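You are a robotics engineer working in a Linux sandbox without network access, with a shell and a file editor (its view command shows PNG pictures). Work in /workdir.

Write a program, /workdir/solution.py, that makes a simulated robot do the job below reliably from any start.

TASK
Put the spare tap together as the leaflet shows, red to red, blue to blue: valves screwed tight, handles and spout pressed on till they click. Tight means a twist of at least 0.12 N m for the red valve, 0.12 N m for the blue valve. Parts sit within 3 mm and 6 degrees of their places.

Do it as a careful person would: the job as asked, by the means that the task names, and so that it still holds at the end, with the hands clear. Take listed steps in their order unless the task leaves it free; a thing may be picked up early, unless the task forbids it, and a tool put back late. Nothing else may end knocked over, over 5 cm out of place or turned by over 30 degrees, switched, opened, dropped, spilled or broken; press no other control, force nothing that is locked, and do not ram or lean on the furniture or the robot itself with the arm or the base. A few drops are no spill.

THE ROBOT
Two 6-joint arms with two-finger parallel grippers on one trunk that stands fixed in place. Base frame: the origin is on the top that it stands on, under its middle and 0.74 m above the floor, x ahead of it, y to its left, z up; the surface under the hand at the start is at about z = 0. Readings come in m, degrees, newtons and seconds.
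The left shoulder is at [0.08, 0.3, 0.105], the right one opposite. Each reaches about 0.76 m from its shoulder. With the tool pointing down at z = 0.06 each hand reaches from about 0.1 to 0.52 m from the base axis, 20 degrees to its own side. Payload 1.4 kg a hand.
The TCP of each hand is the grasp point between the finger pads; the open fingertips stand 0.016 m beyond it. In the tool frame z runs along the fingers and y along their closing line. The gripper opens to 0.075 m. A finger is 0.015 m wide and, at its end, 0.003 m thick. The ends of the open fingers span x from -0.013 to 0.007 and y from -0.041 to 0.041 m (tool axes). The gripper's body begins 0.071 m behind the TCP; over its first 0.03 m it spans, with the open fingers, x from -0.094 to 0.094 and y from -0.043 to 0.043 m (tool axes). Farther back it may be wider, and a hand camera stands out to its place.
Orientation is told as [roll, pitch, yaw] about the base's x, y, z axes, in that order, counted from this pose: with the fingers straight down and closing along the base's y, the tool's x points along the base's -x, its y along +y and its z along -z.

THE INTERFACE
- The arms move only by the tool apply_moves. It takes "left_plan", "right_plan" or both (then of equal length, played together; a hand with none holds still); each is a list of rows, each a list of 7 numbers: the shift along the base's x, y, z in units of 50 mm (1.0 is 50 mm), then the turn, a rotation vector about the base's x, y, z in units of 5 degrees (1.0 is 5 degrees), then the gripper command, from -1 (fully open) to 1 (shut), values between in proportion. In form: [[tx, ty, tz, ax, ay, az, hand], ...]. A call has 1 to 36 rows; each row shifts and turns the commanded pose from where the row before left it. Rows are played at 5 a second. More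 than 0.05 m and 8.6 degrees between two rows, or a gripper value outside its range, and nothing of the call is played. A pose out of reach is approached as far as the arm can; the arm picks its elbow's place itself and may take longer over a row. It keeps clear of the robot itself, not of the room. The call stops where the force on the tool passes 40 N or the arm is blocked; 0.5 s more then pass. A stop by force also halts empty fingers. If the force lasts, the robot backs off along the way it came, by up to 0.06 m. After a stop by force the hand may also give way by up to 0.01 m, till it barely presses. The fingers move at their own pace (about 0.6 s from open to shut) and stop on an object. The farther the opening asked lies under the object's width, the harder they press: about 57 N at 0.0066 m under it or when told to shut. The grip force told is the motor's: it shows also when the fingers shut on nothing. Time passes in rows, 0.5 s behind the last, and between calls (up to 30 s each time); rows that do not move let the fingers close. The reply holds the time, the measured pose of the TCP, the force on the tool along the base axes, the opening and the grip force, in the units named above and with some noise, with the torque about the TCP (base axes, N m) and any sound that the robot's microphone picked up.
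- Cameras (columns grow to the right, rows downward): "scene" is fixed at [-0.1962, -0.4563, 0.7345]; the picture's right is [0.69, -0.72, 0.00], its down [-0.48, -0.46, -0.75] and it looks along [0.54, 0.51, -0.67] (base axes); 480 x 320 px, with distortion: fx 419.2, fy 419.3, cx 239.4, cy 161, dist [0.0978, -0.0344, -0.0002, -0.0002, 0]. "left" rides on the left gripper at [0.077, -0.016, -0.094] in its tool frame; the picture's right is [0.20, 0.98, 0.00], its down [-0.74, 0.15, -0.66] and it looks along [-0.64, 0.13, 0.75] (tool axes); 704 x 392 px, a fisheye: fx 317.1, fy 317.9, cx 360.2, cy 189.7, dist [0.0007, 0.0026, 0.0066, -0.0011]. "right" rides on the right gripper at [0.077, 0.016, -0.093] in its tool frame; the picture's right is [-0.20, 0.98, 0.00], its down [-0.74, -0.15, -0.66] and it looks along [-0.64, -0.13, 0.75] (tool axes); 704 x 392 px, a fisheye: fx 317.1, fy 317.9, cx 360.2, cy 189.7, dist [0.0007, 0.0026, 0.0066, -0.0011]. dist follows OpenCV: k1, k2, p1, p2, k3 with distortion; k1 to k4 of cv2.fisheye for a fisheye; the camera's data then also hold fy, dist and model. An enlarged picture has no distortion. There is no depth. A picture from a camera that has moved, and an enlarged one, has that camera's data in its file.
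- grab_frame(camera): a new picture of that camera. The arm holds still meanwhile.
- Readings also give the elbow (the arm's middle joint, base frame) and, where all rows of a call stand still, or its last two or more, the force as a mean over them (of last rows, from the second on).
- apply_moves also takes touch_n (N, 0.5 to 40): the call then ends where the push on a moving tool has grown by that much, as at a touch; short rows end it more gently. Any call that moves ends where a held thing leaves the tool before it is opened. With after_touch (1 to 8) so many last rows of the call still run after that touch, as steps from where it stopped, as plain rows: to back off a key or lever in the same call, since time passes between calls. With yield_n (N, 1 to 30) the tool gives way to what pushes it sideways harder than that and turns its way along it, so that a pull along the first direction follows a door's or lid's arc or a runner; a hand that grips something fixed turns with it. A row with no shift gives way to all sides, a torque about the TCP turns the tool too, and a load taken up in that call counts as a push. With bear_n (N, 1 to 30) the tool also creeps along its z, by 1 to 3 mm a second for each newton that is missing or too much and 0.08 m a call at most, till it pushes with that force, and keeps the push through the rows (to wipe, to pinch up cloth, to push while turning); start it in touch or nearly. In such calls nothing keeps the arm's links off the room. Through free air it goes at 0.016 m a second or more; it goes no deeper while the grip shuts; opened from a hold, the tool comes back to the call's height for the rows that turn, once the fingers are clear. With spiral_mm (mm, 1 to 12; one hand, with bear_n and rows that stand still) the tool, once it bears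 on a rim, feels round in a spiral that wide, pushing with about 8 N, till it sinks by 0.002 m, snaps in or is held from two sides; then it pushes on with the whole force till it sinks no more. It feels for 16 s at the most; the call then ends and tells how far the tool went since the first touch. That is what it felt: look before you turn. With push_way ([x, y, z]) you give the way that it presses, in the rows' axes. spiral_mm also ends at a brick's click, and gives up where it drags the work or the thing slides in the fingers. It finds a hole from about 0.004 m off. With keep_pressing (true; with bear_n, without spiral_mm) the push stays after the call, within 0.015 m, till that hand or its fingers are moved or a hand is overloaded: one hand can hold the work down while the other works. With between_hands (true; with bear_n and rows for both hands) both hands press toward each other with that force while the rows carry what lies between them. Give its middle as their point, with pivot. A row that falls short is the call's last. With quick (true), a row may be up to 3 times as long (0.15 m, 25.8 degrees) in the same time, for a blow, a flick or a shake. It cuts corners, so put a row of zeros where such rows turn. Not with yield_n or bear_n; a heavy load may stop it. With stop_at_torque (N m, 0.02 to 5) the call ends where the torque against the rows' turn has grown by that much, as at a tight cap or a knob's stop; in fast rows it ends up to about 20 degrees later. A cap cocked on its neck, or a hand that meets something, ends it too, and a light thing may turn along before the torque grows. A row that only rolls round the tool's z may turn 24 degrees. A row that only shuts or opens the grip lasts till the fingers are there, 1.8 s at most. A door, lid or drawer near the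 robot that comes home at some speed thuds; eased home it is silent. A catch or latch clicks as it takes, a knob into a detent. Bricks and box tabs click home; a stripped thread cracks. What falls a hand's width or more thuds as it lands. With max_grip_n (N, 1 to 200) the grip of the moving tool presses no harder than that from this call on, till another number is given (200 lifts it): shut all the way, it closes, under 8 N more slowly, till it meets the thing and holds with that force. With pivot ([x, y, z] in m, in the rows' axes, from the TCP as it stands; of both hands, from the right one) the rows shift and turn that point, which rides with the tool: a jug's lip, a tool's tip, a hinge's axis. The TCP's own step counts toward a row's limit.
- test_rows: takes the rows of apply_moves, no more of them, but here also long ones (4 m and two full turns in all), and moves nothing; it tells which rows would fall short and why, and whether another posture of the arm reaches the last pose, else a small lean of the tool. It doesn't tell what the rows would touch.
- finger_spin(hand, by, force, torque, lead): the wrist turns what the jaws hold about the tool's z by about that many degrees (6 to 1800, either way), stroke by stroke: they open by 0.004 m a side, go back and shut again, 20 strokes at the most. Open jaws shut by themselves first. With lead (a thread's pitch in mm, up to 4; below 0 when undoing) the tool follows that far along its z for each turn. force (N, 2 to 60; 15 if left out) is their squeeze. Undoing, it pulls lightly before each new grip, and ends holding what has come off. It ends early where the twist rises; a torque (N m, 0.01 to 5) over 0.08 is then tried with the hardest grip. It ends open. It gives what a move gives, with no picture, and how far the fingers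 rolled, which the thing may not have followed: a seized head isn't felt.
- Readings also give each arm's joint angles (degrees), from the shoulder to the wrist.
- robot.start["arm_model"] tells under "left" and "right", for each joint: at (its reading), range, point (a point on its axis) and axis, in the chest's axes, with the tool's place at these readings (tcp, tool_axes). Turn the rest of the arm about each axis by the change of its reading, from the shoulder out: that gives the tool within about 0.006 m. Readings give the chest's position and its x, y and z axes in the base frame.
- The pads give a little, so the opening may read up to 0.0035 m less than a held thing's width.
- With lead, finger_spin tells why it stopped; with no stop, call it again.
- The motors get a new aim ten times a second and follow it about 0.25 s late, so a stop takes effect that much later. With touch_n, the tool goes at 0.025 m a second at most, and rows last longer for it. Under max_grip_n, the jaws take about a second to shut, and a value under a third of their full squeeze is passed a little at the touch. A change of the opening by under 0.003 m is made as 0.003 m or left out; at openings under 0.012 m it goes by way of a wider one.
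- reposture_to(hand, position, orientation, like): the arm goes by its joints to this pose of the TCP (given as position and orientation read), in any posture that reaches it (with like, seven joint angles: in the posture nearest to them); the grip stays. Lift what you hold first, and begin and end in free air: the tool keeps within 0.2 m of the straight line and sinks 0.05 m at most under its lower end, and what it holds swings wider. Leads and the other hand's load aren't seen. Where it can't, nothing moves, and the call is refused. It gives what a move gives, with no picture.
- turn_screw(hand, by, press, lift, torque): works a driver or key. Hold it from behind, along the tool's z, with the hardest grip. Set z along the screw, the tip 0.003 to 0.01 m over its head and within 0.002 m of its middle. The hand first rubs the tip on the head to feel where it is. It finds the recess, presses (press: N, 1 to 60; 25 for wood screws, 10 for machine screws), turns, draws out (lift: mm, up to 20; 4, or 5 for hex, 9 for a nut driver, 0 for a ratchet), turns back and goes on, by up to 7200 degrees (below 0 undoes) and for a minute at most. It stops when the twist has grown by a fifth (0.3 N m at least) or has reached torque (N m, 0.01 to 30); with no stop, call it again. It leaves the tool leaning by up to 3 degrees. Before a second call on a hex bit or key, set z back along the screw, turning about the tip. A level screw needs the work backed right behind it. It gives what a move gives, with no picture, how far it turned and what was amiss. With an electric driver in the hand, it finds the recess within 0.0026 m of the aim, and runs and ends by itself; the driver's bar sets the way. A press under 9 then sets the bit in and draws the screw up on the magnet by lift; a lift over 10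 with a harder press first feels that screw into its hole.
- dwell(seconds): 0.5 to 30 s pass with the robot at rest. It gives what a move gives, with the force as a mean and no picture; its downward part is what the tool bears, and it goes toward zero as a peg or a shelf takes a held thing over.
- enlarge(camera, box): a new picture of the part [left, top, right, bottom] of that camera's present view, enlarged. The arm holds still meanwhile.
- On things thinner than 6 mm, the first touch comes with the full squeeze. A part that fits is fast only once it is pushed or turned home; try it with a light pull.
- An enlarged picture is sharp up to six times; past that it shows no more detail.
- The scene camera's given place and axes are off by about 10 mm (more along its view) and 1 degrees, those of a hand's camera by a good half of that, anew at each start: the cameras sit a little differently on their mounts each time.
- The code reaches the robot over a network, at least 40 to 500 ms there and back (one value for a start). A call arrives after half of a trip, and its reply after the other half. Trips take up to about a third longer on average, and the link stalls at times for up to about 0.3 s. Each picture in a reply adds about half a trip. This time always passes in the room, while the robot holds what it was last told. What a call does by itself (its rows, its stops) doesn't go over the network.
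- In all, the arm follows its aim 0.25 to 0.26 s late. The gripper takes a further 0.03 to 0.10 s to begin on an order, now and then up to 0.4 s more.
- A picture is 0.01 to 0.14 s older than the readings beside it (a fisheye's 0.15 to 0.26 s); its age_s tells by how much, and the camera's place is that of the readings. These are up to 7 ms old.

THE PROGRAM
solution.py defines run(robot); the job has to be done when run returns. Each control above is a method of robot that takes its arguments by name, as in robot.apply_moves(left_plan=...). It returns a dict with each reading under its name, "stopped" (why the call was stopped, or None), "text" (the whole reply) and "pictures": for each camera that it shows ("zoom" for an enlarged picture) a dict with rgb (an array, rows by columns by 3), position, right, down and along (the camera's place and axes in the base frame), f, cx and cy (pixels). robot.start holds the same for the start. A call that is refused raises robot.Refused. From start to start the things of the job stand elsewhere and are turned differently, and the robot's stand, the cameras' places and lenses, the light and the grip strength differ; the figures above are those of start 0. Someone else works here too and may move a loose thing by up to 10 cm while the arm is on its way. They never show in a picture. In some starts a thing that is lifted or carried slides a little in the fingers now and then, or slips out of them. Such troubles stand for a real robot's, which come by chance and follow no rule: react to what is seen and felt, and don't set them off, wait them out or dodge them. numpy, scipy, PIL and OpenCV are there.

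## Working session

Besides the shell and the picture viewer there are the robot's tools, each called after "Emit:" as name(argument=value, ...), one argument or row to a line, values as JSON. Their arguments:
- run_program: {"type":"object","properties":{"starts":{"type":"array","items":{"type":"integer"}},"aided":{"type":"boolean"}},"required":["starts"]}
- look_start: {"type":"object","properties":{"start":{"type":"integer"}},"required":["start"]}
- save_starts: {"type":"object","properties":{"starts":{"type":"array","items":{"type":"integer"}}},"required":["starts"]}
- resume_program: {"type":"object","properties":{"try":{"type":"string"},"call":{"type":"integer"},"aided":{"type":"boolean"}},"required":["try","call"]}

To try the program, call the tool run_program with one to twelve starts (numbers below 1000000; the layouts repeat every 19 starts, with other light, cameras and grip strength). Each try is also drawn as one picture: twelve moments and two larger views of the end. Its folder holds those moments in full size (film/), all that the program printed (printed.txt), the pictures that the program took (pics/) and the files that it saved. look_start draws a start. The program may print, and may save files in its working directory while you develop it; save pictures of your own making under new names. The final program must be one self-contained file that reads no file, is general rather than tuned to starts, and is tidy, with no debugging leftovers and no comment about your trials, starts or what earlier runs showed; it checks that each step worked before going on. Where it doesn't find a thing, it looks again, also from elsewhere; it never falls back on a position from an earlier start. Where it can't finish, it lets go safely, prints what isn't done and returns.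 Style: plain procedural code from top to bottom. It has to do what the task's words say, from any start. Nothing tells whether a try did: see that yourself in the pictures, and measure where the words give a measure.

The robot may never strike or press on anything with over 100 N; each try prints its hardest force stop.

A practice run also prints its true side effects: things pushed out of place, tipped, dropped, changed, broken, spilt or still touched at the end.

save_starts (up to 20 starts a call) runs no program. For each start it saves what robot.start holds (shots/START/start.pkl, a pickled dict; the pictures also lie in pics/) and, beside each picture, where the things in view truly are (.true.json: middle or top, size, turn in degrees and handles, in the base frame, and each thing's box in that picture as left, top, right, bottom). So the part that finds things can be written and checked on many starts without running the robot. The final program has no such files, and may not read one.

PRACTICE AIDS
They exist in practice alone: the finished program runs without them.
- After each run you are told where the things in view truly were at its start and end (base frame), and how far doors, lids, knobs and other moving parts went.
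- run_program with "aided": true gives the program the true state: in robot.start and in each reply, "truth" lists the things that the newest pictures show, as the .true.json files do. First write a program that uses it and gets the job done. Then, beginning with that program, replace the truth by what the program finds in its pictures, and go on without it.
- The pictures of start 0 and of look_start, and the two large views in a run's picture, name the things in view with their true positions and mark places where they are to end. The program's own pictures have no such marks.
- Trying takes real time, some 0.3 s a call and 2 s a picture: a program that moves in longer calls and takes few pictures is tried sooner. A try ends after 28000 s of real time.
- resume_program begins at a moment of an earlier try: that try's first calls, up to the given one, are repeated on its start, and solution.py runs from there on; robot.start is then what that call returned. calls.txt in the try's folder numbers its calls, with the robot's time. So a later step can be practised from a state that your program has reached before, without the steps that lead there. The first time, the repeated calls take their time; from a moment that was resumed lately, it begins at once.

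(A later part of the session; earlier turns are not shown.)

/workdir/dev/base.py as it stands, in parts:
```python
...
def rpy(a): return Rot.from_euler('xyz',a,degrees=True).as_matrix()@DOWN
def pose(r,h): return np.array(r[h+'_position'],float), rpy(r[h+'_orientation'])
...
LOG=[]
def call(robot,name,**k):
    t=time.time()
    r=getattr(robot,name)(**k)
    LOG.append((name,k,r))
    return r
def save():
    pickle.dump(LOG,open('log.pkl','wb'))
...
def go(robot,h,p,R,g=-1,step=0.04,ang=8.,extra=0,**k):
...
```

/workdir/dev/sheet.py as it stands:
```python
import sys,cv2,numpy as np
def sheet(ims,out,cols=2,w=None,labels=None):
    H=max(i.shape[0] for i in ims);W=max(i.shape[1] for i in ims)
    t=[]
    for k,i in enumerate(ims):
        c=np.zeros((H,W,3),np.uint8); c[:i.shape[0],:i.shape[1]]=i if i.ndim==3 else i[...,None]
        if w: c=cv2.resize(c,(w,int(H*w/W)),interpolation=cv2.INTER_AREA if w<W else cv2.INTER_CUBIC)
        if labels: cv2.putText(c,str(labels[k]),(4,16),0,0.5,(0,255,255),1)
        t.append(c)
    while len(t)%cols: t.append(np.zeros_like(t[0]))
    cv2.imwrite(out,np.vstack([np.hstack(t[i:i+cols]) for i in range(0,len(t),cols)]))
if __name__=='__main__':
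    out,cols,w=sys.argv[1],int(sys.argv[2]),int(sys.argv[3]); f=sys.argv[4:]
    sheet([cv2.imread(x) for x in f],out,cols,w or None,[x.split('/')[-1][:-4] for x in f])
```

View /workdir/v/a.png

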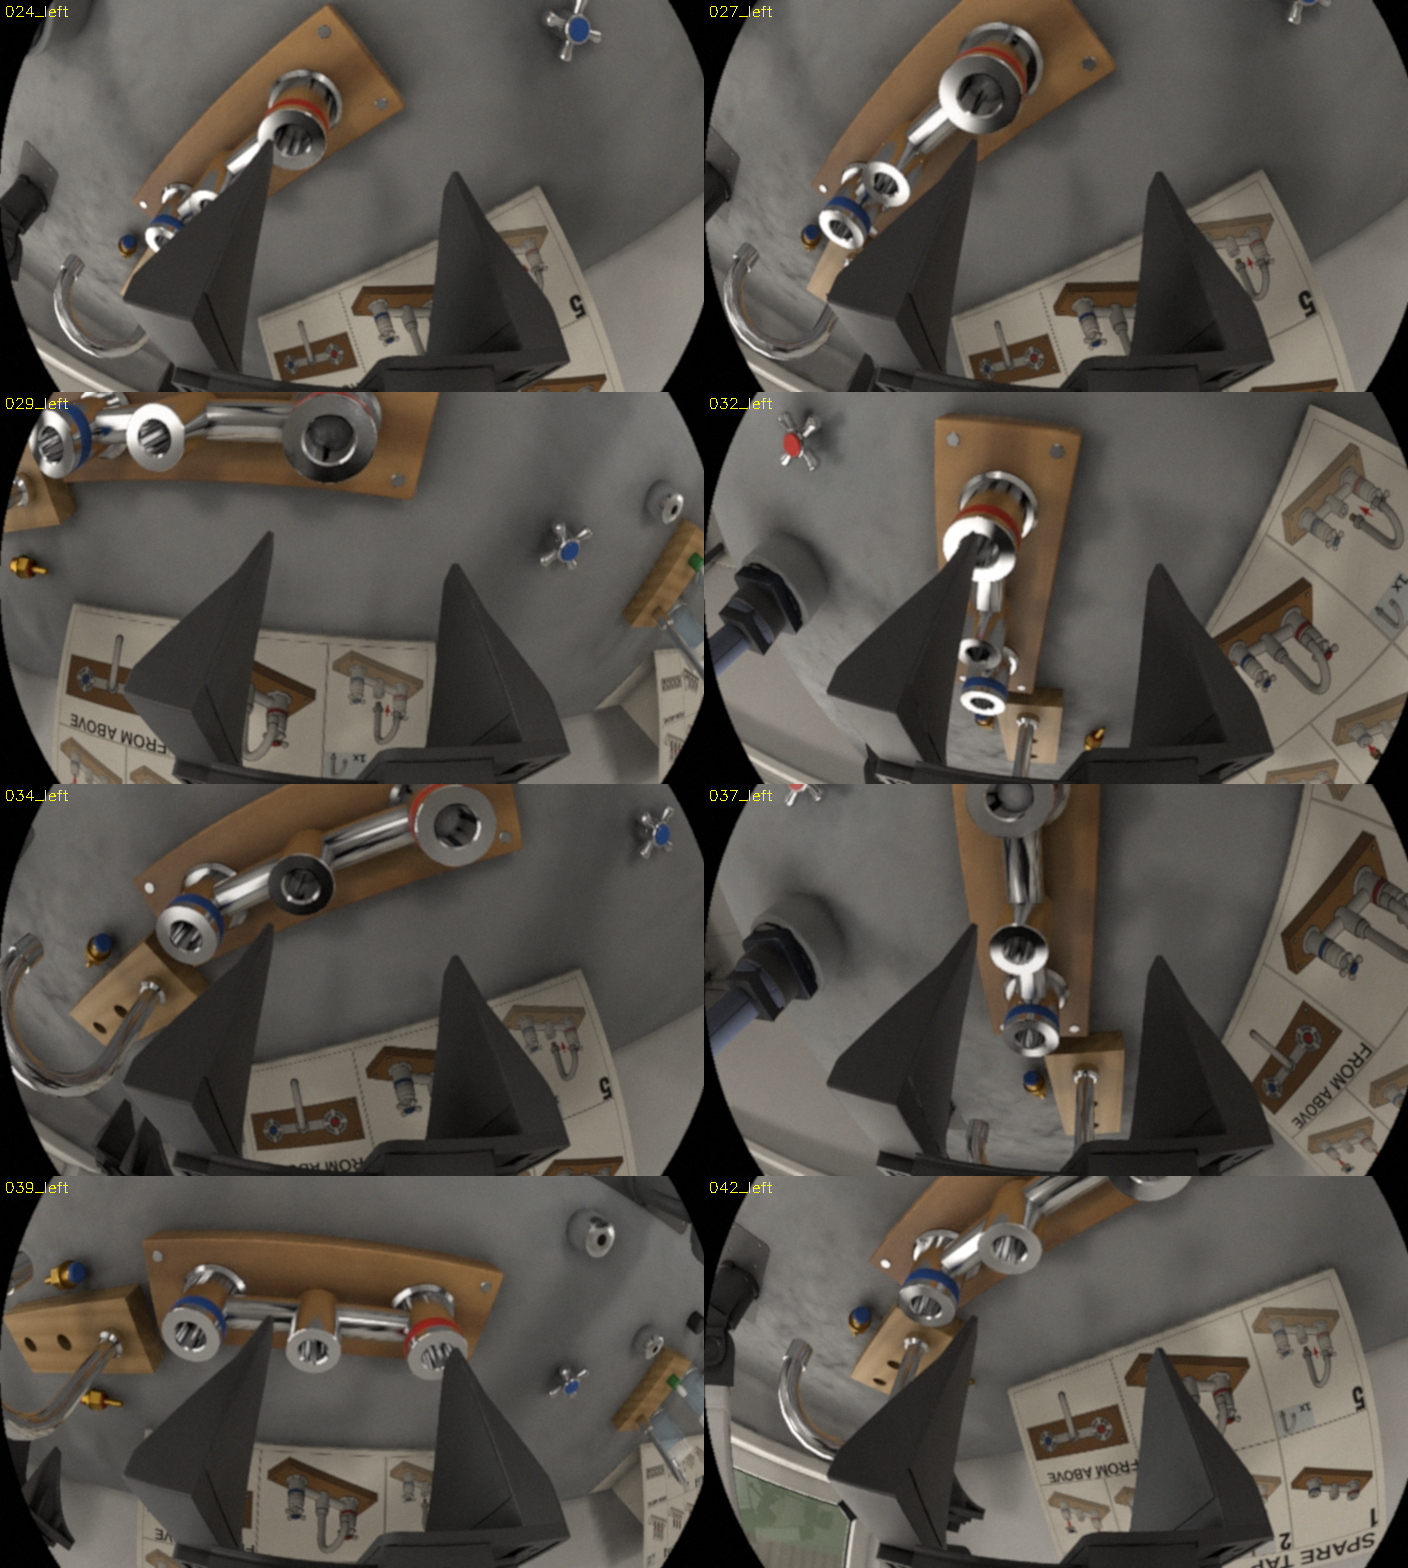

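```bash
cd /workdir; cat > dev/cam.py <<'E'
import numpy as np, cv2, json, pickle
from scipy.spatial.transform import Rotation as Rot
def mkcam(p):
    R=np.array([p['right'],p['down'],p['along']],float).T
    u,_,vt=np.linalg.svd(R)
    c=dict(p=np.array(p['position'],float),R=u@vt,f=np.array([p['f'],p.get('fy',p['f'])]),c=np.array([p['cx'],p['cy']]),model=p.get('model'),dist=np.array(p.get('dist',[0]*5),float))
    if 'rgb' in p: c['rgb']=np.asarray(p['rgb'])
    return c
def load(path):
    p=json.load(open(path[:-4]+'.json')); p['rgb']=cv2.imread(path)[:,:,::-1].copy(); return mkcam(p)
def project(c,X):
    Y=(np.asarray(X,float)-c['p'])@c['R']; k=c['dist']
    if c['model']=='fisheye':
        r=np.hypot(Y[...,0],Y[...,1])+1e-12; t=np.arctan2(r,Y[...,2]); s=t*t
        g=t*(1+s*(k[0]+s*(k[1]+s*(k[2]+s*k[3]))))/r
    else:
        z=np.maximum(Y[...,2],1e-4); s=np.minimum((Y[...,0]**2+Y[...,1]**2)/z**2,1.5)
        g=(1+s*(k[0]+s*k[1]))/z
    return Y[...,:2]*g[...,None]*c['f']+c['c']
def rays(c,uv):
    m=(np.asarray(uv,float)-c['c'])/c['f']; d=np.linalg.norm(m,axis=-1)+1e-12; k=c['dist']; t=d.copy()
    for _ in range(6):
        s=t*t
        t=d/(1+s*(k[0]+s*(k[1]+s*(k[2]+s*k[3])))) if c['model']=='fisheye' else d/(1+s*(k[0]+s*k[1]))
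    if c['model']!='fisheye': t=np.arctan(t)
    return np.concatenate([m*(np.sin(t)/d)[...,None],np.cos(t)[...,None]],-1)@c['R'].T
def on_plane(c,uv,z=0.):
    r=rays(c,uv); return c['p']+r*((z-c['p'][2])/r[...,2])[...,None]
E
cat > dev/t1.py <<'E'
import sys; sys.path.insert(0,'dev')
from cam import *
np.set_printoptions(precision=4,suppress=True)
c=load('runs/003_start1/pics/007_zoom.png')
P=on_plane(c,(np.array([(919,203),(1343,185),(1366,343),(930,361),(1151,272),(1292,265),(991,272)])-[768,0])/1.6,0.027);print(P, np.linalg.norm(np.diff(P[[0,1,2,3,0]],axis=0),axis=1),P[:4].mean(0))
print(np.linalg.norm(P[4:]-P[:4].mean(0),axis=1))
c=load('runs/003_start1/pics/006_zoom.png')
P=on_plane(c,np.array([(67,123),(705,157),(698,355),(49,317),(92,149),(674,182),(671,326),(79,292)])/1.6,0.02);print(P, np.linalg.norm(np.diff(P[[0,1,2,3,0]],axis=0),axis=1),np.linalg.norm(np.diff(P[[4,5,6,7,4]],axis=0),axis=1),P[:4].mean(0))
print(on_plane(c,np.array([(48,335),(695,373)])/1.6,0.0))
for z in (0.06,0.065,0.07,0.075): print(z,on_plane(c,np.array([(188,180),(381,184),(574,203),(139,180),(238,180),(163,180),(213,180),(342,184),(420,184),(361,184),(402,184)])/1.6,z)[:,:2].round(4).tolist())
E
python3 dev/t1.py
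```

```text
[[ 0.3348 -0.1262  0.027 ]
 [ 0.3593 -0.3263  0.027 ]
 [ 0.2792 -0.335   0.027 ]
 [ 0.2549 -0.1334  0.027 ]
 [ 0.3076 -0.2355  0.027 ]
 [ 0.3162 -0.3014  0.027 ]
 [ 0.3019 -0.1608  0.027 ]] [0.2015 0.0806 0.203  0.0802] [ 0.3071 -0.2302  0.027 ]
[0.0053 0.0718 0.0696]
[[ 0.294   0.1632  0.02  ]
 [ 0.2989 -0.1093  0.02  ]
 [ 0.2091 -0.1092  0.02  ]
 [ 0.2054  0.1621  0.02  ]
 [ 0.2828  0.1514  0.02  ]
 [ 0.2864 -0.0966  0.02  ]
 [ 0.2211 -0.0975  0.02  ]
 [ 0.2175  0.1506  0.02  ]] [0.2726 0.0898 0.2713 0.0886] [0.248  0.0653 0.2482 0.0653] [0.2519 0.0267 0.02  ]
[[ 0.2046  0.1637  0.    ]
 [ 0.2082 -0.1102  0.    ]]
0.06 [[0.2552, 0.107], [0.2594, 0.0276], [0.257, -0.0521], [0.2536, 0.1271], [0.2567, 0.0864], [0.2544, 0.1173], [0.2559, 0.0967], [0.2582, 0.0436], [0.2606, 0.0115], [0.2588, 0.0358], [0.26, 0.0189]]
0.065 [[0.2531, 0.1067], [0.2573, 0.0276], [0.2549, -0.0518], [0.2516, 0.1267], [0.2546, 0.0862], [0.2523, 0.1169], [0.2539, 0.0965], [0.2561, 0.0435], [0.2585, 0.0116], [0.2567, 0.0357], [0.258, 0.019]]
0.07 [[0.251, 0.1064], [0.2552, 0.0276], [0.2528, -0.0515], [0.2495, 0.1264], [0.2526, 0.086], [0.2503, 0.1166], [0.2518, 0.0962], [0.254, 0.0435], [0.2564, 0.0117], [0.2546, 0.0357], [0.2559, 0.019]]
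0.075 [[0.249, 0.1061], [0.2532, 0.0276], [0.2508, -0.0512], [0.2475, 0.126], [0.2505, 0.0858], [0.2482, 0.1162], [0.2497, 0.0959], [0.252, 0.0434], [0.2544, 0.0117], [0.2525, 0.0357], [0.2538, 0.019]]
```

```bash
cd /workdir; cat > dev/fit.py <<'E'
from cam import *
def rot(v): return Rot.from_rotvec(np.asarray(v,float)).as_matrix()
def rvec(R): return Rot.from_matrix(R).as_rotvec()
def unit(v): v=np.asarray(v,float); return v/(np.linalg.norm(v,axis=-1,keepdims=True)+1e-12)
def frame(p=(0,0,0),R=np.eye(3)):
    T=np.eye(4); T[:3,:3]=R; T[:3,3]=p; return T
def apply(T,X): return np.asarray(X)@T[:3,:3].T+T[:3,3]
inv=np.linalg.inv
def twist(x): return frame(x[:3],rot(x[3:]))
def untwist(T): return np.r_[T[:3,3],rvec(T[:3,:3])]
# solids: ('lathe',T,profile[(r,z)] ascending z, rings[(r,z)], bore(r,z0,z1)|None), ('box',T,half)
def lathe(at,profile,rings=None,bore=None,R=np.eye(3),sides=True):
    return dict(kind='lathe',T=frame(np.array(at)*1e-3,R),profile=np.array(profile,float)*1e-3,rings=np.array(profile if rings is None else rings,float).reshape(-1,2)*1e-3,bore=None if bore is None else np.array(bore)*1e-3,sides=sides)
def box(at,half): return dict(kind='box',T=frame(np.array(at)*1e-3),half=np.array(half,float)*1e-3)
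def inside(model,X,skin=3e-4):
    hit=np.zeros(X.shape[:-1],bool)
    for s in model:
        Y=(X-s['T'][:3,3])@s['T'][:3,:3]
        if s['kind']=='box': hit|=(np.abs(Y)<s['half']-skin).all(-1)
        elif s['kind']=='lathe':
            r=np.hypot(Y[...,0],Y[...,1]); z=Y[...,2]; P=s['profile']
            h=(z>P[0,1]+skin)&(z<P[-1,1]-skin)&(r<np.interp(z,P[:,1],P[:,0])-skin)
            if s['bore'] is not None: h&=~((r<s['bore'][0]+skin)&(z>s['bore'][1])&(z<s['bore'][2]))
            hit|=h
    return hit
def outline(model,eye,step):
    X=[];D=[]
    def line(T,a,b):
        n=max(1,int(np.linalg.norm(b-a)/step)); t=(np.arange(n)[:,None]+.5)/n
        X.append(apply(T,a+(b-a)*t)); D.append(np.tile(T[:3,:3]@unit(b-a),(n,1)))
    for s in model:
        T=s['T']; e=(eye-T[:3,3])@T[:3,:3]
        if s['kind']=='box':
            h=s['half']
            for k in range(3):
                for a in(-1,1):
                    for b in(-1,1):
                        c=np.roll([1,a,b],k)*h; d=c.copy(); d[k]*=-1; line(T,c,d)
        elif s['kind']=='lathe':
            for r,z in s['rings']:
                n=max(10,int(2*np.pi*r/step)); a=np.arange(n)*2*np.pi/n
                X.append(apply(T,np.c_[r*np.cos(a),r*np.sin(a),np.full(n,z)])); D.append(np.c_[-np.sin(a),np.cos(a),0*a]@T[:3,:3].T)
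            if not s['sides']: continue
            for (r0,z0),(r1,z1) in zip(s['profile'][:-1],s['profile'][1:]):
                if z1-z0<0.002: continue
                c=(r0+(r1-r0)/(z1-z0)*(e[2]-z0))/np.hypot(e[0],e[1])
                if abs(c)<1:
                    for a in np.arctan2(e[1],e[0])+np.array([-1,1])*np.arccos(c):
                        line(T,np.array([r0*np.cos(a),r0*np.sin(a),z0]),np.array([r1*np.cos(a),r1*np.sin(a),z1]))
    return np.vstack(X),np.vstack(D)
STEPS=np.r_[0.0008,0.0015,np.arange(0.0025,0.02,0.0015),np.arange(0.02,0.06,0.003),np.arange(0.06,0.16,0.006)]
def seen(model,X,eye):
    return ~inside(model,X[:,None]+unit(eye-X)[:,None]*STEPS[:,None]).any(1)
def feat(c):
    if 'feat' not in c:
        I=cv2.GaussianBlur(c['rgb'].astype(np.float32),(0,0),0.7)
        L=np.log(I+12); m=L.mean(2)
        c['feat']=np.dstack([m,(L[...,0]-L[...,2])*1.5,(L[...,1]-.5*L[...,0]-.5*L[...,2])*2])
    return c['feat']
def free(c,uv):
    h,w=c['rgb'].shape[:2]; ok=(uv[...,0]>2)&(uv[...,0]<w-3)&(uv[...,1]>2)&(uv[...,1]<h-3)
    if 'hidden' in c:
        u=np.clip(uv[...,0],0,w-1).astype(int); v=np.clip(uv[...,1],0,h-1).astype(int); ok&=~c['hidden'][v,u]
    return ok
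def normals(c,X,D):
    uv=project(c,X); t=unit(project(c,X+D*1e-4)-uv); return uv,np.stack([-t[...,1],t[...,0]],-1)
def strengths(c,uv,n,reach):
    s=np.arange(-reach-1,reach+1.01,0.5); t=np.stack([n[:,1],-n[:,0]],-1); P=0
    for k in(-1.2,0,1.2):
        q=(uv[:,None]+k*t[:,None]+n[:,None]*s[:,None]).astype(np.float32)
        P=P+cv2.remap(feat(c),q[...,0],q[...,1],cv2.INTER_LINEAR,borderMode=cv2.BORDER_REPLICATE)/3
    G=np.linalg.norm(P[:,2:]-P[:,:-2],axis=-1)
    return s[1:-1],G*free(c,(uv[:,None]+n[:,None]*s[1:-1,None]))
def match(c,uv,n,sigma):
    s,G=strengths(c,uv,n,np.ceil(2.5*sigma)+1)
    m=G[:,1:-1]; peak=(m>=G[:,:-2])&(m>G[:,2:])&(G[:,:-2]>0)&(G[:,2:]>0)
    w=peak*m**2/(m**2+0.06**2)*np.exp(-.5*(s[1:-1]/sigma)**2); k=w.argmax(1); i=np.arange(len(k))
    a,b,d=G[i,k],G[i,k+1],G[i,k+2]
    return s[k+1]+0.25*(a-d)/np.minimum(a-2*b+d,-1e-9)*(w[i,k]>0),w[i,k]
def visible_outline(c,model,T,px=4):
    eye=apply(inv(T),c['p']); X,D=outline(model,eye,px*np.linalg.norm(eye)/c['f'][0])
    ok=free(c,project(c,apply(T,X))); X,D=X[ok],D[ok]; ok=seen(model,X,eye); return X[ok],D[ok]
def fit(c,model,T,spread,sigmas=(6,4,3,2,1.5,1,1)):
    T0=T.copy(); prior=1/np.array(spread,float)
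    for sigma in sigmas:
        X,D=visible_outline(c,model,T)
        for it in range(3):
            uv,n=normals(c,apply(T,X),D@T[:3,:3].T); d,w=match(c,uv,n,sigma)
            J=np.stack([((project(c,apply(T@twist(e*1e-5),X))-uv)*n).sum(1)/1e-5 for e in np.eye(6)],1)
            W=w/max(sigma,1.5)**2; H=J.T@(J*W[:,None])+np.diag(prior**2)
            T=T@twist(np.linalg.solve(H,J.T@(W*d)-prior**2*untwist(inv(T0)@T)))
    return T,w.mean(),H
def shift_search(c,model,T,reach=40):
    X,D=visible_outline(c,model,T); uv,n=normals(c,apply(T,X),D@T[:3,:3].T)
    F=cv2.GaussianBlur(feat(c),(0,0),1.5); gx=cv2.Sobel(F,-1,1,0)/8; gy=cv2.Sobel(F,-1,0,1)/8
    a,b,d=(gx*gx).sum(2),(gx*gy).sum(2),(gy*gy).sum(2); N=a+d+0.03**2
    O=np.dstack([(a-d)/N,2*b/N]).astype(np.float32)
    if 'hidden' in c: O[c['hidden']]=0
    g=np.arange(-reach,reach+1,2.); S=np.stack(np.meshgrid(g,g),-1).reshape(-1,2)
    q=(S[:,None]+uv).astype(np.float32); V=cv2.remap(O,q[...,0],q[...,1],cv2.INTER_LINEAR)
    sc=(V[...,0]*(n[:,0]**2-n[:,1]**2)+V[...,1]*2*n[:,0]*n[:,1]).mean(1); s=S[sc.argmax()]
    m=uv.mean(0); r0,r1=rays(c,np.array([m,m+s])); R=rot(np.cross(r0,r1))
    return frame(c['p']-R@c['p'],R)@T,sc.max()
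def draw(c,items,scale=1):
    im=cv2.resize(c['rgb'][:,:,::-1],None,fx=scale,fy=scale,interpolation=cv2.INTER_CUBIC).copy()
    for model,T in items:
        X,D=visible_outline(c,model,T,3)
        for u in (project(c,apply(T,X))+.5)*scale-.5: cv2.circle(im,(int(round(u[0])),int(round(u[1]))),0 if scale<2 else 1,(0,255,0),-1)
    return im
E
cat > dev/t2.py <<'E'
import sys; sys.path.insert(0,'dev')
from fit import *
from sheet import sheet
np.set_printoptions(precision=2,suppress=True,linewidth=200)
G=dict(L=135,W=45,H=20,sx=33,sy=123,sr=4,sh=1.5,py=78,pr=20,ph=68,hr=10,cr=16,ch=72,chr=8.5,f0=26,f1=23,fh=4,b0=52,b1=60,br=20.4,tz=42,tr=11,cz=26)
def tap(g):
    m=[box((0,0,g['H']/2),(g['W'],g['L'],g['H']/2))]
    for a in(-1,1):
        for b in(-1,1): m.append(lathe((a*g['sx'],b*g['sy'],g['H']),[(g['sr'],0),(g['sr'],g['sh'])],[(g['sr'],g['sh'])]))
        m.append(lathe((0,a*g['py'],0),[(g['f0'],g['H']),(g['f1'],g['H']+g['fh']),(g['pr'],g['H']+g['fh']+.01),(g['pr'],g['ph'])],[(g['f0'],g['H']+.3),(g['f1'],g['H']+g['fh']),(g['pr'],g['ph']),(g['hr'],g['ph']),(g['br'],g['b0']),(g['br'],g['b1'])]))
    m.append(lathe((0,0,0),[(g['cr'],g['cz']),(g['cr'],g['ch'])],[(g['cr'],g['ch']),(g['chr'],g['ch'])]))
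    m.append(lathe((0,0,g['tz']),[(g['tr'],-g['py']),(g['tr'],g['py'])],[],R=rot([np.pi/2,0,0])))
    return m
def fingermask(c):
    m=np.zeros((392,704),np.uint8)
    cv2.fillPoly(m,[np.array([(268,134),(279,138),(246,362),(420,352),(440,190),(455,165),(470,180),(575,350),(575,392),(165,392),(118,295)])],1)
    m[...]=0
    cv2.fillPoly(m,[np.array([(268,134),(279,138),(246,362),(380,355),(380,392),(165,392),(118,295)]),np.array([(360,392),(370,350),(422,350),(438,190),(455,165),(470,180),(575,350),(575,392)])],1)
    v,u=np.mgrid[:392,:704]; return (m>0)|(np.hypot(u-360,v-190)>350)
if __name__=='__main__':
    import glob
    T0=frame([0.238,0.030,0],rot([0,0,np.radians(1)])); ims=[];data=[]
    for f in sorted(glob.glob('runs/004_start1/pics/0[2-4]*_left.png')):
        c=load(f); c['hidden']=fingermask(c)
        T,s=shift_search(c,tap(G),T0)
        T,q,H=fit(c,tap(G),T,[.02]*3+[.1]*3)
        print(f[-12:],round(s,2),round(q,2),untwist(T)*[1e3,1e3,1e3,57.3,57.3,57.3]); ims.append(draw(c,[(tap(G),T)])); data.append([c,T])
    pickle.dump(data,open('v/tapdata.pkl','wb'))
    sheet(ims[1:9],'v/a.png',2)
E
python3 dev/t2.py
```

```text
022_left.png 0.61 0.5 [253.22  29.05  17.26  -0.43  -0.98   3.03]
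024_left.png 0.49 0.57 [245.96  20.05  14.23  -1.63  -1.19   2.75]
027_left.png 0.41 0.52 [245.53  19.07  11.88  -2.13  -1.32   2.65]
029_left.png 0.33 0.5 [247.61  19.57  10.91  -1.84  -1.69   2.73]
032_left.png 0.54 0.52 [243.7   17.85  13.71  -2.62  -1.51   2.5 ]
034_left.png 0.39 0.54 [237.6   15.08  12.83  -2.62  -0.27   2.62]
037_left.png 0.47 0.52 [237.96  15.1   13.53  -2.13  -1.53   2.11]
039_left.png 0.33 0.56 [240.15  17.01  13.9   -2.98  -1.78   2.86]
042_left.png 0.41 0.48 [235.92  15.31  20.75  -2.73   1.45   3.  ]
044_left.png 0.43 0.51 [235.44  14.33  14.77  -1.85  -0.14   3.02]
046_left.png 0.38 0.52 [245.    17.99  12.41  -2.36  -1.13   2.71]
```

View /workdir/v/a.png

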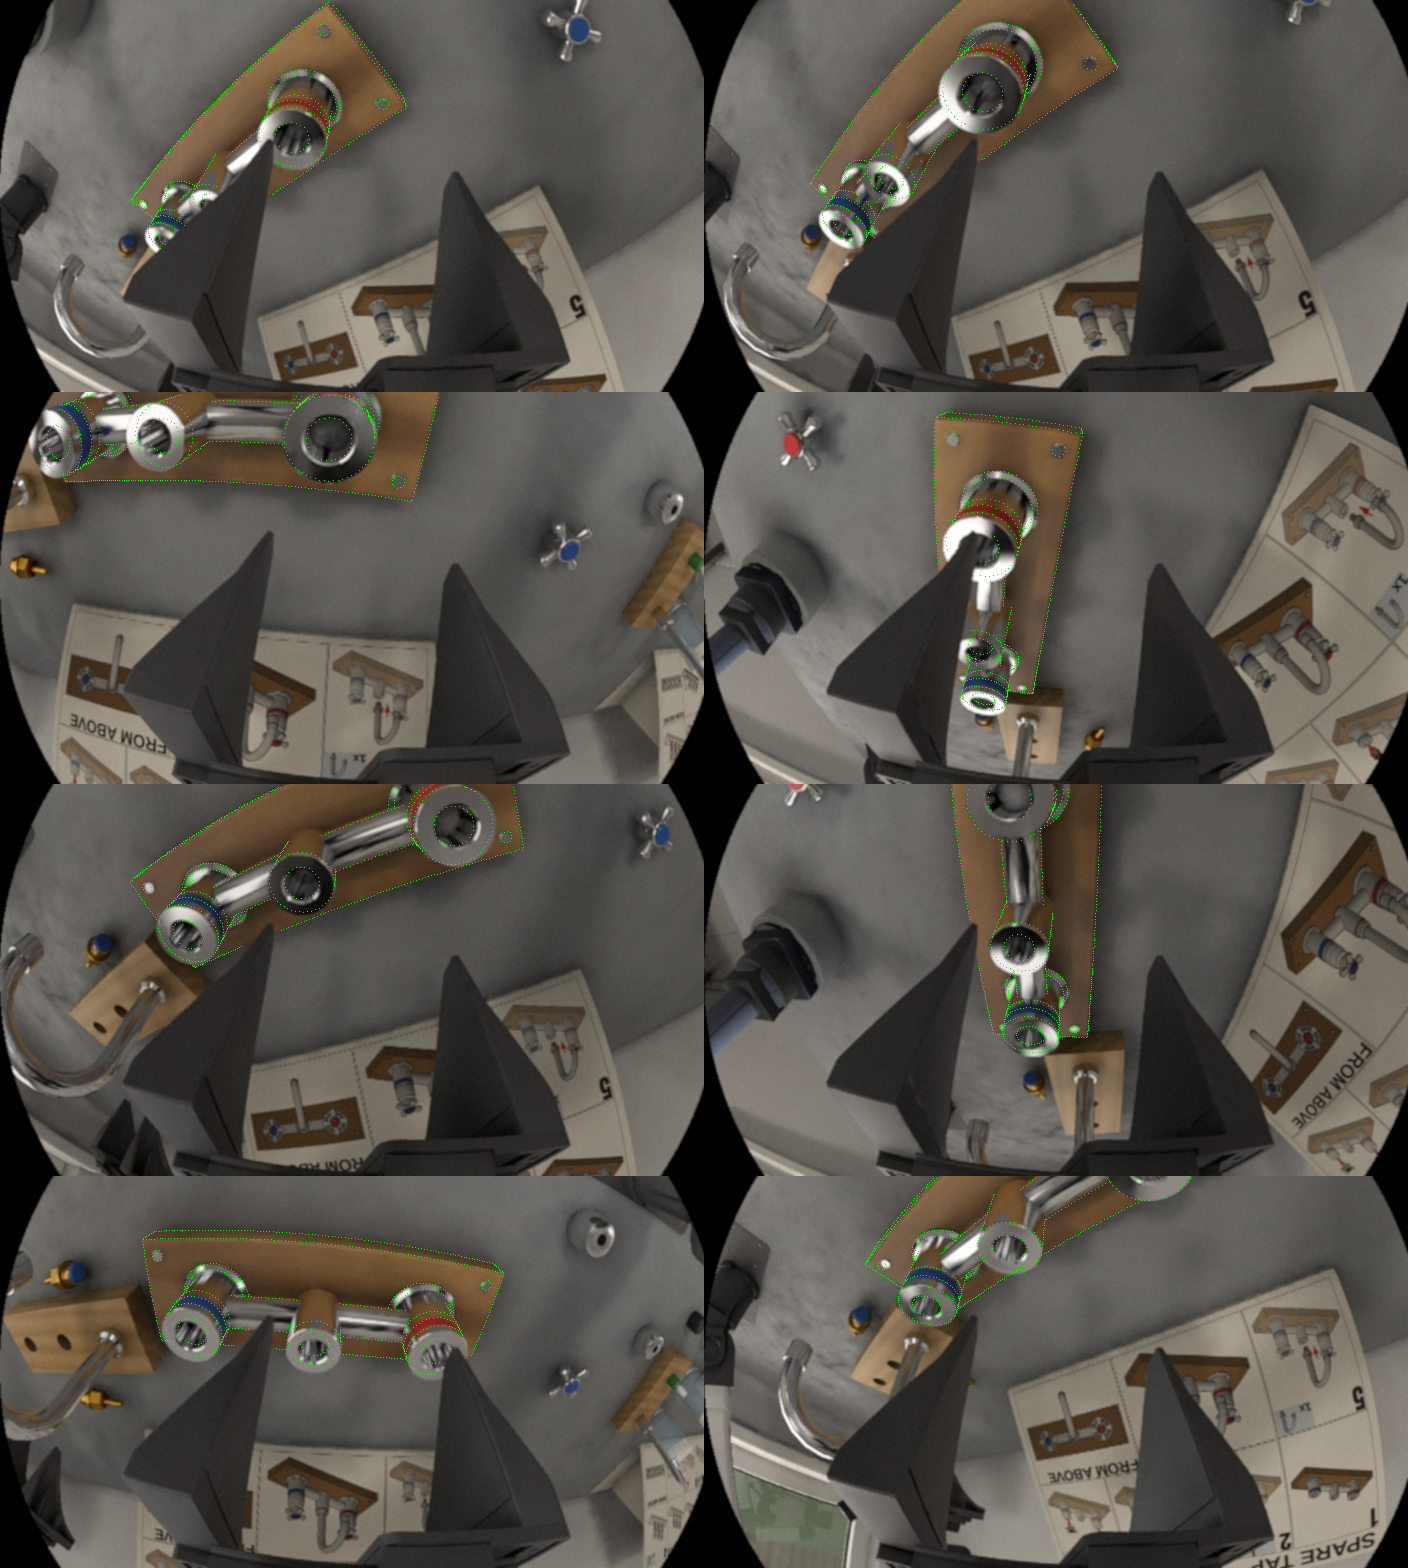

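```bash
cd /workdir; (cat dev/base.py; sed 1d dev/cam.py; cat <<'E'
def zoom_at(robot,name,cam,X,half):
    uv=project(cam,X); d=np.linalg.norm(X-cam['p']); h=half/d*cam['f'][0]
    a=1.5 if name=='scene' else 1
    return call(robot,'enlarge',camera=name,box=[int(uv[0]-a*h),int(uv[1]-h),int(uv[0]+a*h),int(uv[1]+h)])
def run(robot):
    LOG.append(('start',{},robot.start))
    sc=mkcam(robot.start['pictures']['scene'])
    h='right'
    go(robot,h,[0.40,-0.298,0.25],rpy([0,-45,0]))
    p=np.array([0.40,-0.12,0.42])
    v=sc['p']-p; v/=np.linalg.norm(v)
    z=np.array([0.8,0.45,0]); z-=v*(z@v); z/=np.linalg.norm(z)
    for x,g in [(v,-1),(v,1),(np.cross(v,z),1),(np.cross(v,z),-1)]:
        R=np.c_[x,np.cross(z,x),z]
        r=go(robot,h,p,R,g,extra=3)
        pm,Rm=pose(r,h)
        zoom_at(robot,'scene',sc,pm-0.08*z,0.12)
        call(robot,'grab_frame',camera=h)
    save()
E
) > solution.py
```

```text
(no output)
```

Emit:
run_program(
  starts=[1],
)

```text
start 1: the program ran to its end; ended at 15 s after 13 calls; force stops 0; side effects: none; picture: runs/005_start1/film.png
truly, at the start (base frame, m): valve shroud middle [0.142, 0.243, 0.014], turned -32.0 degrees; valve shroud middle [0.229, 0.424, 0.014], turned 11.0 degrees; red valve middle [0.389, -0.229, 0.013], turned 84.0 degrees; red cross handle middle [0.071, 0.148, 0.014], turned -144.0 degrees; blue valve middle [0.228, -0.217, 0.011], turned -5.0 degrees; blue cross handle middle [0.3, 0.31, 0.014], turned -42.0 degrees; swan spout middle [0.234, -0.157, 0.089], turned -88.0 degrees; valve holder middle [0.293, -0.225, 0.014], turned -84.0 degrees; filter spout middle [0.337, 0.498, 0.085], turned -30.0 degrees; spout holder middle [0.31, 0.53, 0.013], turned -90.0 degrees;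 hose connector middle [0.27, 0.53, 0.036], turned -90.0 degrees; tap leaflet middle [0.539, 0.025, 0.133], turned -90.0 degrees; flow knob middle [0.18, 0.53, 0.011], turned -90.0 degrees; filter housing middle [0.375, 0.635, 0.051], turned -90.0 degrees; filter housing middle [0.28, 0.635, 0.051], turned -90.0 degrees; filter housing middle [0.185, 0.635, 0.051], turned -90.0 degrees
truly, at the end (base frame, m): valve shroud middle [0.142, 0.243, 0.014], turned -32.0 degrees; valve shroud middle [0.229, 0.424, 0.014], turned 11.0 degrees; red valve middle [0.389, -0.229, 0.013], turned 84.0 degrees; red cross handle middle [0.071, 0.148, 0.014], turned -144.0 degrees; blue valve middle [0.228, -0.217, 0.011], turned -5.0 degrees; blue cross handle middle [0.3, 0.31, 0.014], turned -42.0 degrees; swan spout middle [0.234, -0.157, 0.089], turned -88.0 degrees; filter spout middle [0.337, 0.498, 0.085], turned -30.0 degrees; spout holder middle [0.31, 0.53, 0.013], turned -90.0 degrees; hose connector middle [0.27, 0.53, 0.036], turned -90.0 degrees; tap leaflet middle [0.539, 0.025, 0.133], turned -90.0 degrees; flow knob middle [0.18, 0.53, 0.011], turned -90.0 degrees; filter housing middle [0.375, 0.635, 0.051], turned -90.0 degrees; filter housing middle [0.28, 0.635, 0.051], turned -90.0 degrees; valve holder middle [0.293, -0.225, 0.014], turned -84.0 degrees; filter housing middle [0.185, 0.635, 0.051], turned -90.0 degrees
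right t 1.8 dp [-0.4  0.8 -0.1] dr [0.2 0.2 0.1] F [-0.3, 0.5, -0.1] q [0.5, -12.0, 0.0, 95.3, 51.9, 90.2, 0.4] ik [  0.5 -12.1  95.4  51.9  90.1   0.4] None []
right t 5.5 dp [  0.6 -47.1 -44.9] dr [-39.2  -8.4   3.8] F [0.8, 0.2, -1.0] q [-4.9, -16.3, 0.0, 120.6, -13.7, 32.3, 117.3] ik [ -4.9 -16.4 120.6 -13.7  32.3 117.4] None []
right t 7.9 dp [  0.8 -47.3 -45.2] dr [-39.1  -8.4   3.8] F [-0.4, 0.1, -0.5] q [-4.9, -16.4, 0.0, 120.9, -14.3, 32.4, 117.7] ik [ -4.9 -16.4 120.8 -14.1  32.3 117.6] None []
right t 12.0 dp [  0.  -46.7 -45.9] dr [-26.4  -0.1 -30. ] F [-0.2, 0.2, 0.4] q [16.3, -33.8, 0.0, 128.2, -14.7, 88.1, 37.8] ik [ 16.3 -33.8 128.3 -14.8  88.1  37.8] None []
right t 14.2 dp [ -0.2 -46.6 -45.5] dr [-26.4  -0.  -30. ] F [-0.5, 0.6, 0.4] q [16.3, -33.8, 0.0, 128.1, -14.6, 88.0, 37.8] ik [ 16.4 -33.9 128.1 -14.6  88.1  37.8] None []
```

```bash
cd /workdir; d=$(ls -d runs/* | tail -1); cat > dev/t3.py <<'E'
import sys; sys.path.insert(0,'dev')
from fit import *
from base import pose
from sheet import sheet
L=pickle.load(open(sys.argv[1]+'/log.pkl','rb')); ims=[]
for n,k,r in L:
    if 'right_position' in r: p,R=pose(r,'right')
    if n=='enlarge':
        c=mkcam(r['pictures']['zoom']); im=cv2.resize(c['rgb'][:,:,::-1],None,fx=1.5,fy=1.5).copy()
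        im=np.clip(im*1.5,0,255).astype(np.uint8)
        ax=1 if abs(R[:,0]@c['R'][:,2])>.7 else 0
        for a in np.arange(-.1,.101,.02):
            for z in np.arange(-.24,.03,.02):
                X=np.zeros(3);X[ax]=a;X[2]=z; u=project(c,p+R@X)*1.5
                cv2.circle(im,tuple(u.astype(int)),2,(0,0,255) if abs(a)<1e-6 or abs(z)<1e-6 else (0,255,0) if a>0 else (255,255,0),-1)
        ims.append(im)
sheet(ims,'v/a.png',2)
E
python3 dev/t3.py $d
```

```text
(no output)
```

View /workdir/v/a.png

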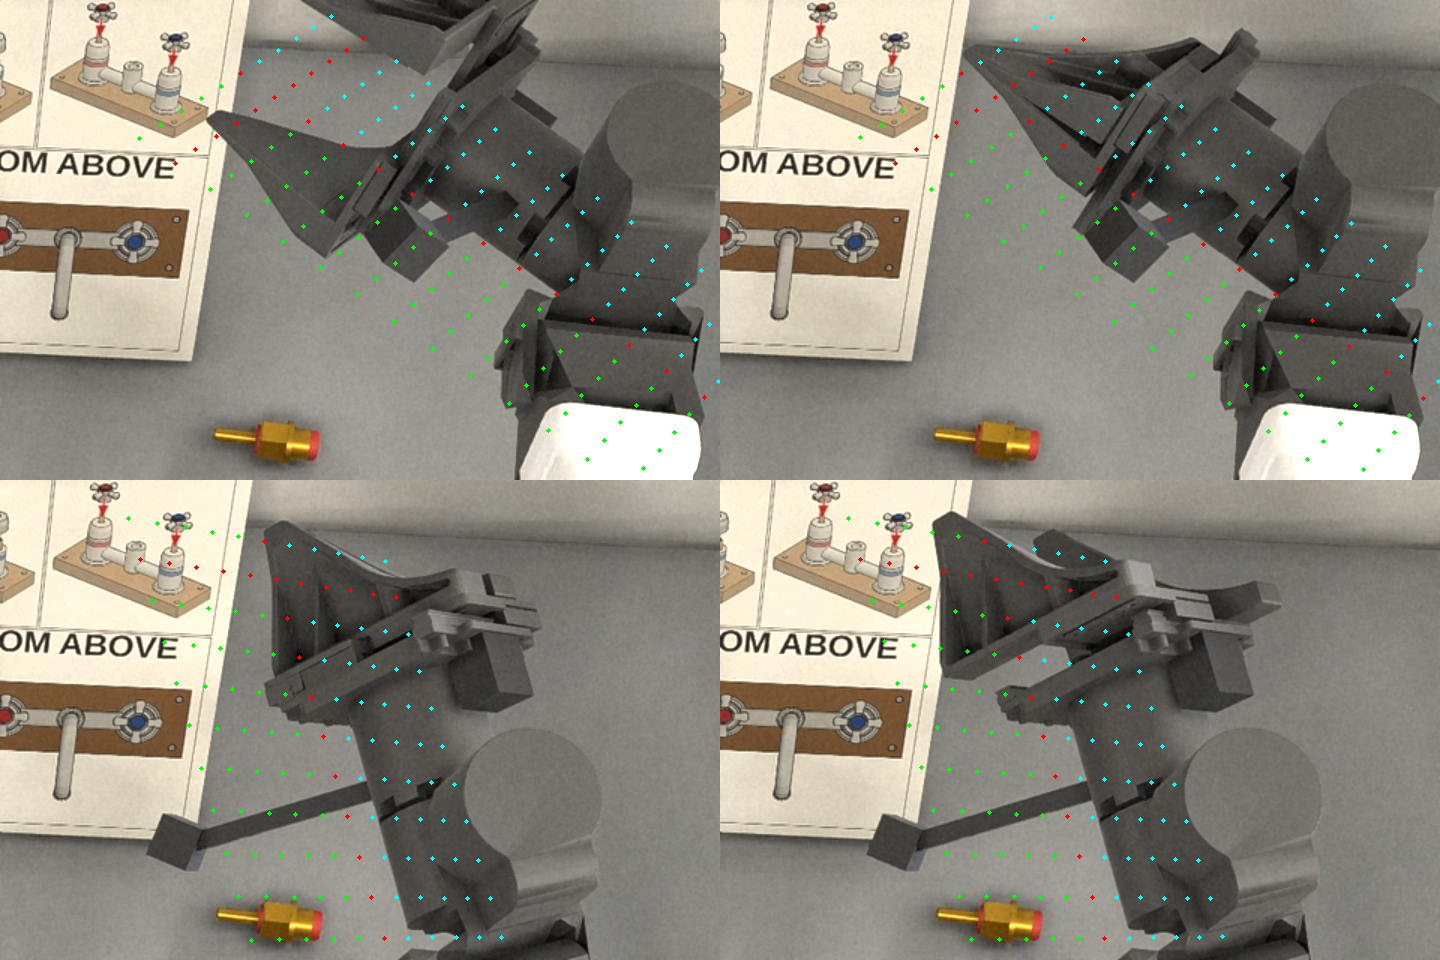

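```bash
cd /workdir; (cat dev/base.py; sed 1d dev/cam.py; cat <<'E'
def zoom_at(robot,name,cam,X,half):
    uv=project(cam,np.array(X)); d=np.linalg.norm(X-cam['p']); h=half/d*cam['f'][0]
    a=1.5 if name=='scene' else 1
    return call(robot,'enlarge',camera=name,box=[max(0,int(uv[0]-a*h)),max(0,int(uv[1]-h)),int(uv[0]+a*h),max(20,int(uv[1]+h))])
def run(robot):
    LOG.append(('start',{},robot.start))
    sc=mkcam(robot.start['pictures']['scene'])
    h='right'
    go(robot,h,[0.40,-0.298,0.25],rpy([0,-45,0]))
    p=np.array([0.45,-0.3,0.45])
    v=sc['p']-p; v/=np.linalg.norm(v)
    z=np.array([0.8,0.,0.5]); z-=v*(z@v); z/=np.linalg.norm(z)
    for x,g in [(-v,-1),(np.cross(v,z),1)]:
        R=np.c_[x,np.cross(z,x),z]
        r=go(robot,h,p,R,g,extra=3)
        pm,Rm=pose(r,h)
        zoom_at(robot,'scene',sc,pm-0.08*z,0.12)
    go(robot,h,[0.40,-0.35,0.25],rpy([0,-45,0]))
    go(robot,h,[0.33,-0.45,0.10],rpy([0,0,-40]))
    for g in (-1,-.5,0,.5,1):
        r=go(robot,h,[0.33,-0.45,0.10],rpy([0,0,-40]),g,extra=4)
        call(robot,'grab_frame',camera=h)
        if g in(-1,1): call(robot,'enlarge',camera=h,box=[230,100,490,360])
    h='left'
    for p,o,X in [([.33,.31,.075],[0,0,0],[.3,.31,.027]),([.27,.31,.04],[0,-40,0],[.3,.31,.027]),([.24,.30,.1],[0,0,45],None),([.225,.385,.065],[0,0,60],[.229,.424,.025]),([.22,.375,.04],[0,-35,60],[.229,.424,.025])]:
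        if o[1]==-40: go(robot,h,[.24,.31,.09],rpy([0,0,0]))
        r=go(robot,h,p,rpy(o))
        if X:
            c=mkcam(call(robot,'grab_frame',camera=h)['pictures'][h]); zoom_at(robot,h,c,X,0.05)
    save()
E
) > solution.py
```

```text
(no output)
```

Emit:
run_program(
  starts=[1],
  aided=true,
)

```text
start 1: the program ran to its end; ended at 36 s after 33 calls; force stops 0; side effects: none; picture: runs/006_start1/film.png
truly, at the start (base frame, m): valve shroud middle [0.142, 0.243, 0.014], turned -32.0 degrees; valve shroud middle [0.229, 0.424, 0.014], turned 11.0 degrees; red valve middle [0.389, -0.229, 0.013], turned 84.0 degrees; red cross handle middle [0.071, 0.148, 0.014], turned -144.0 degrees; blue valve middle [0.228, -0.217, 0.011], turned -5.0 degrees; blue cross handle middle [0.3, 0.31, 0.014], turned -42.0 degrees; swan spout middle [0.234, -0.157, 0.089], turned -88.0 degrees; valve holder middle [0.293, -0.225, 0.014], turned -84.0 degrees; filter spout middle [0.337, 0.498, 0.085], turned -30.0 degrees; spout holder middle [0.31, 0.53, 0.013], turned -90.0 degrees; hose connector middle [0.27, 0.53, 0.036], turned -90.0 degrees; tap leaflet middle [0.539, 0.025, 0.133], turned -90.0 degrees; flow knob middle [0.18, 0.53, 0.011], turned -90.0 degrees; filter housing middle [0.375, 0.635, 0.051], turned -90.0 degrees; filter housing middle [0.28, 0.635, 0.051], turned -90.0 degrees; filter housing middle [0.185, 0.635, 0.051], turned -90.0 degrees
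truly, at the end (base frame, m): valve shroud middle [0.142, 0.243, 0.014], turned -32.0 degrees; valve shroud middle [0.229, 0.424, 0.014], turned 11.0 degrees; red valve middle [0.389, -0.229, 0.013], turned 84.0 degrees; red cross handle middle [0.071, 0.148, 0.014], turned -144.0 degrees; blue valve middle [0.228, -0.217, 0.011], turned -5.0 degrees; blue cross handle middle [0.3, 0.31, 0.014], turned -42.0 degrees; swan spout middle [0.234, -0.157, 0.089], turned -88.0 degrees; flow knob middle [0.18, 0.53, 0.011], turned -90.0 degrees; hose connector middle [0.27, 0.53, 0.036], turned -90.0 degrees; spout holder middle [0.31, 0.53, 0.013], turned -90.0 degrees; filter spout middle [0.337, 0.498, 0.085], turned -30.0 degrees; valve holder middle [0.293, -0.225, 0.014], turned -84.0 degrees; filter housing middle [0.185, 0.635, 0.051], turned -90.0 degrees; filter housing middle [0.28, 0.635, 0.051], turned -90.0 degrees; filter housing middle [0.375, 0.635, 0.051], turned -90.0 degrees
dp [-1.2 -0.5  0.2] dr [ 0.  -0.1 -0. ] F [0.3, -0.1, 0.4] q [1.6, -21.7, 0.0, 129.2, -55.9, 89.6, -16.9] ik [  1.5 -21.7 129.3 -56.1  89.4 -16.8] None []
right t 9.1 dp [-0.7 -0.1  0.4] dr [ 0.   0.2 -0.2] F [0.6, -0.4, 0.3] q [-10.6, -15.1, 0.0, 129.9, -63.6, 80.0, 80.7] ik [-10.5 -15.2 130.  -63.6  80.2  80.6] None []
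right t 12.7 dp [-1.3  0.8  0.6] dr [ 0.2 -0.4 -0.2] F [0.5, -0.6, 0.4] q [-11.1, -11.5, 0.0, 95.0, 51.7, 82.2, -7.5] ik [-11.2 -11.6  95.1  51.7  82.1  -7.6] None []
right t 15.0 dp [-1.2  0.7  2. ] dr [ 0.2 -0.1  0.2] F [-1.5, 0.8, -0.8] q [-30.5, 17.4, 0.0, 89.7, 72.9, 89.8, 9.3] ik [-30.5  17.3  89.8  72.9  89.8   9.3] None []
right t 16.6 dp [-1.1  0.6  1.8] dr [ 0.2 -0.1  0.2] F [-0.4, 0.2, -0.5] q [-30.5, 17.5, 0.0, 89.7, 72.9, 89.8, 9.3] ik [-30.5  17.3  89.8  72.9  89.8   9.3] None []
right t 18.9 dp [-1.1  0.1  1.8] dr [ 0.2 -0.1  0.1] F [-0.7, -0.2, 0.1] q [-30.6, 17.4, 0.0, 89.7, 72.9, 89.8, 9.3] ik [-30.6  17.4  89.7  72.9  89.8   9.3] None []
right t 21.0 dp [-1.2  0.6  1.5] dr [-0.1 -0.1  0.2] F [0.9, -0.8, 0.1] q [-30.4, 17.3, 0.0, 89.9, 72.6, 90.0, 9.4] ik [-30.4  17.2  89.9  72.7  90.    9.4] None []
right t 23.0 dp [-1.2  0.2  1.5] dr [-0.1 -0.1  0.2] F [-0.6, -0.9, 1.0] q [-30.5, 17.3, 0.0, 89.9, 72.7, 90.0, 9.4] ik [-30.4  17.3  89.9  72.7  90.    9.4] None []
right t 25.1 dp [-1.2  0.2  1.5] dr [-0.1 -0.1  0.2] F [0.3, 0.5, -0.2] q [-30.5, 17.3, 0.0, 89.9, 72.7, 90.0, 9.4] ik [-30.4  17.3  89.9  72.7  90.    9.4] None []
left t 26.8 dp [ 0.2 -1.2 -1.4] dr [-0.2 -0.3  0.2] F [2.3, 0.2, -0.6] q [-1.7, 10.1, 0.0, 105.4, 64.3, 89.8, -1.6] ik [ -1.7   9.9 105.4  64.4  89.8  -1.5] None []
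left t 28.5 dp [ 1.7  0.5 -1.8] dr [-0.1 -0.2  0.3] F [1.3, -0.5, 0.5] q [-2.8, -9.7, 0.0, 121.8, 67.7, 89.8, -2.5] ik [ -2.8  -9.8 121.8  67.8  89.9  -2.5] None []
left t 29.7 dp [-14.6   0.6  22.6] dr [-0.1 19.2  0.2] F [0.1, -0.3, 0.0] q [-3.5, -26.5, 0.0, 139.0, 46.7, 88.7, -2.9] ik [ -3.5 -26.6 139.1  46.8  88.8  -3. ] None []
left t 32.4 dp [-14.5   0.   23.4] dr [-13.2  13.6  -0.4] F [-1.2, 0.0, 0.3] q [-15.9, -1.2, 0.0, 112.2, 85.9, 81.2, 27.3] ik [-15.9  -1.2 112.2  86.   81.2  27.4] None []
left t 33.7 dp [-14.8  -0.4  23.6] dr [-16.5   9.5   0.1] F [0.9, 1.0, -0.5] q [-40.3, 4.1, 0.0, 114.9, 78.9, 83.6, 18.8] ik [-40.2   4.  115.   79.   83.6  18.9] None []
left t 35.8 dp [-14.   -1.1  23.5] dr [-16.6   9.7  -0.2] F [-0.3, -0.4, 0.7] q [-26.2, -28.5, 0.0, 138.9, 56.3, 98.7, 32.5] ik [-26.1 -28.6 139.   56.4  98.8  32.7] None []
```

```bash
cd /workdir; d=$(ls -d runs/* | tail -1); sed -i "s/if n=='enlarge':/if n=='enlarge' and k['camera']=='scene':/" dev/t3.py; python3 dev/t3.py $d; ls $d/pics/*.png | xargs -n1 basename | tr '\n' ' '; python3 dev/sheet.py v/b.png 3 500 $(ls $d/pics/*zoom.png | tail -6)
```

```text
000_left.png 000_right.png 000_scene.png 004_zoom.png 006_zoom.png 011_right.png 012_zoom.png 015_right.png 017_right.png 019_right.png 022_right.png 023_zoom.png 025_left.png 026_zoom.png 029_left.png 030_zoom.png 034_left.png 035_zoom.png 037_left.png 038_zoom.png 
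```

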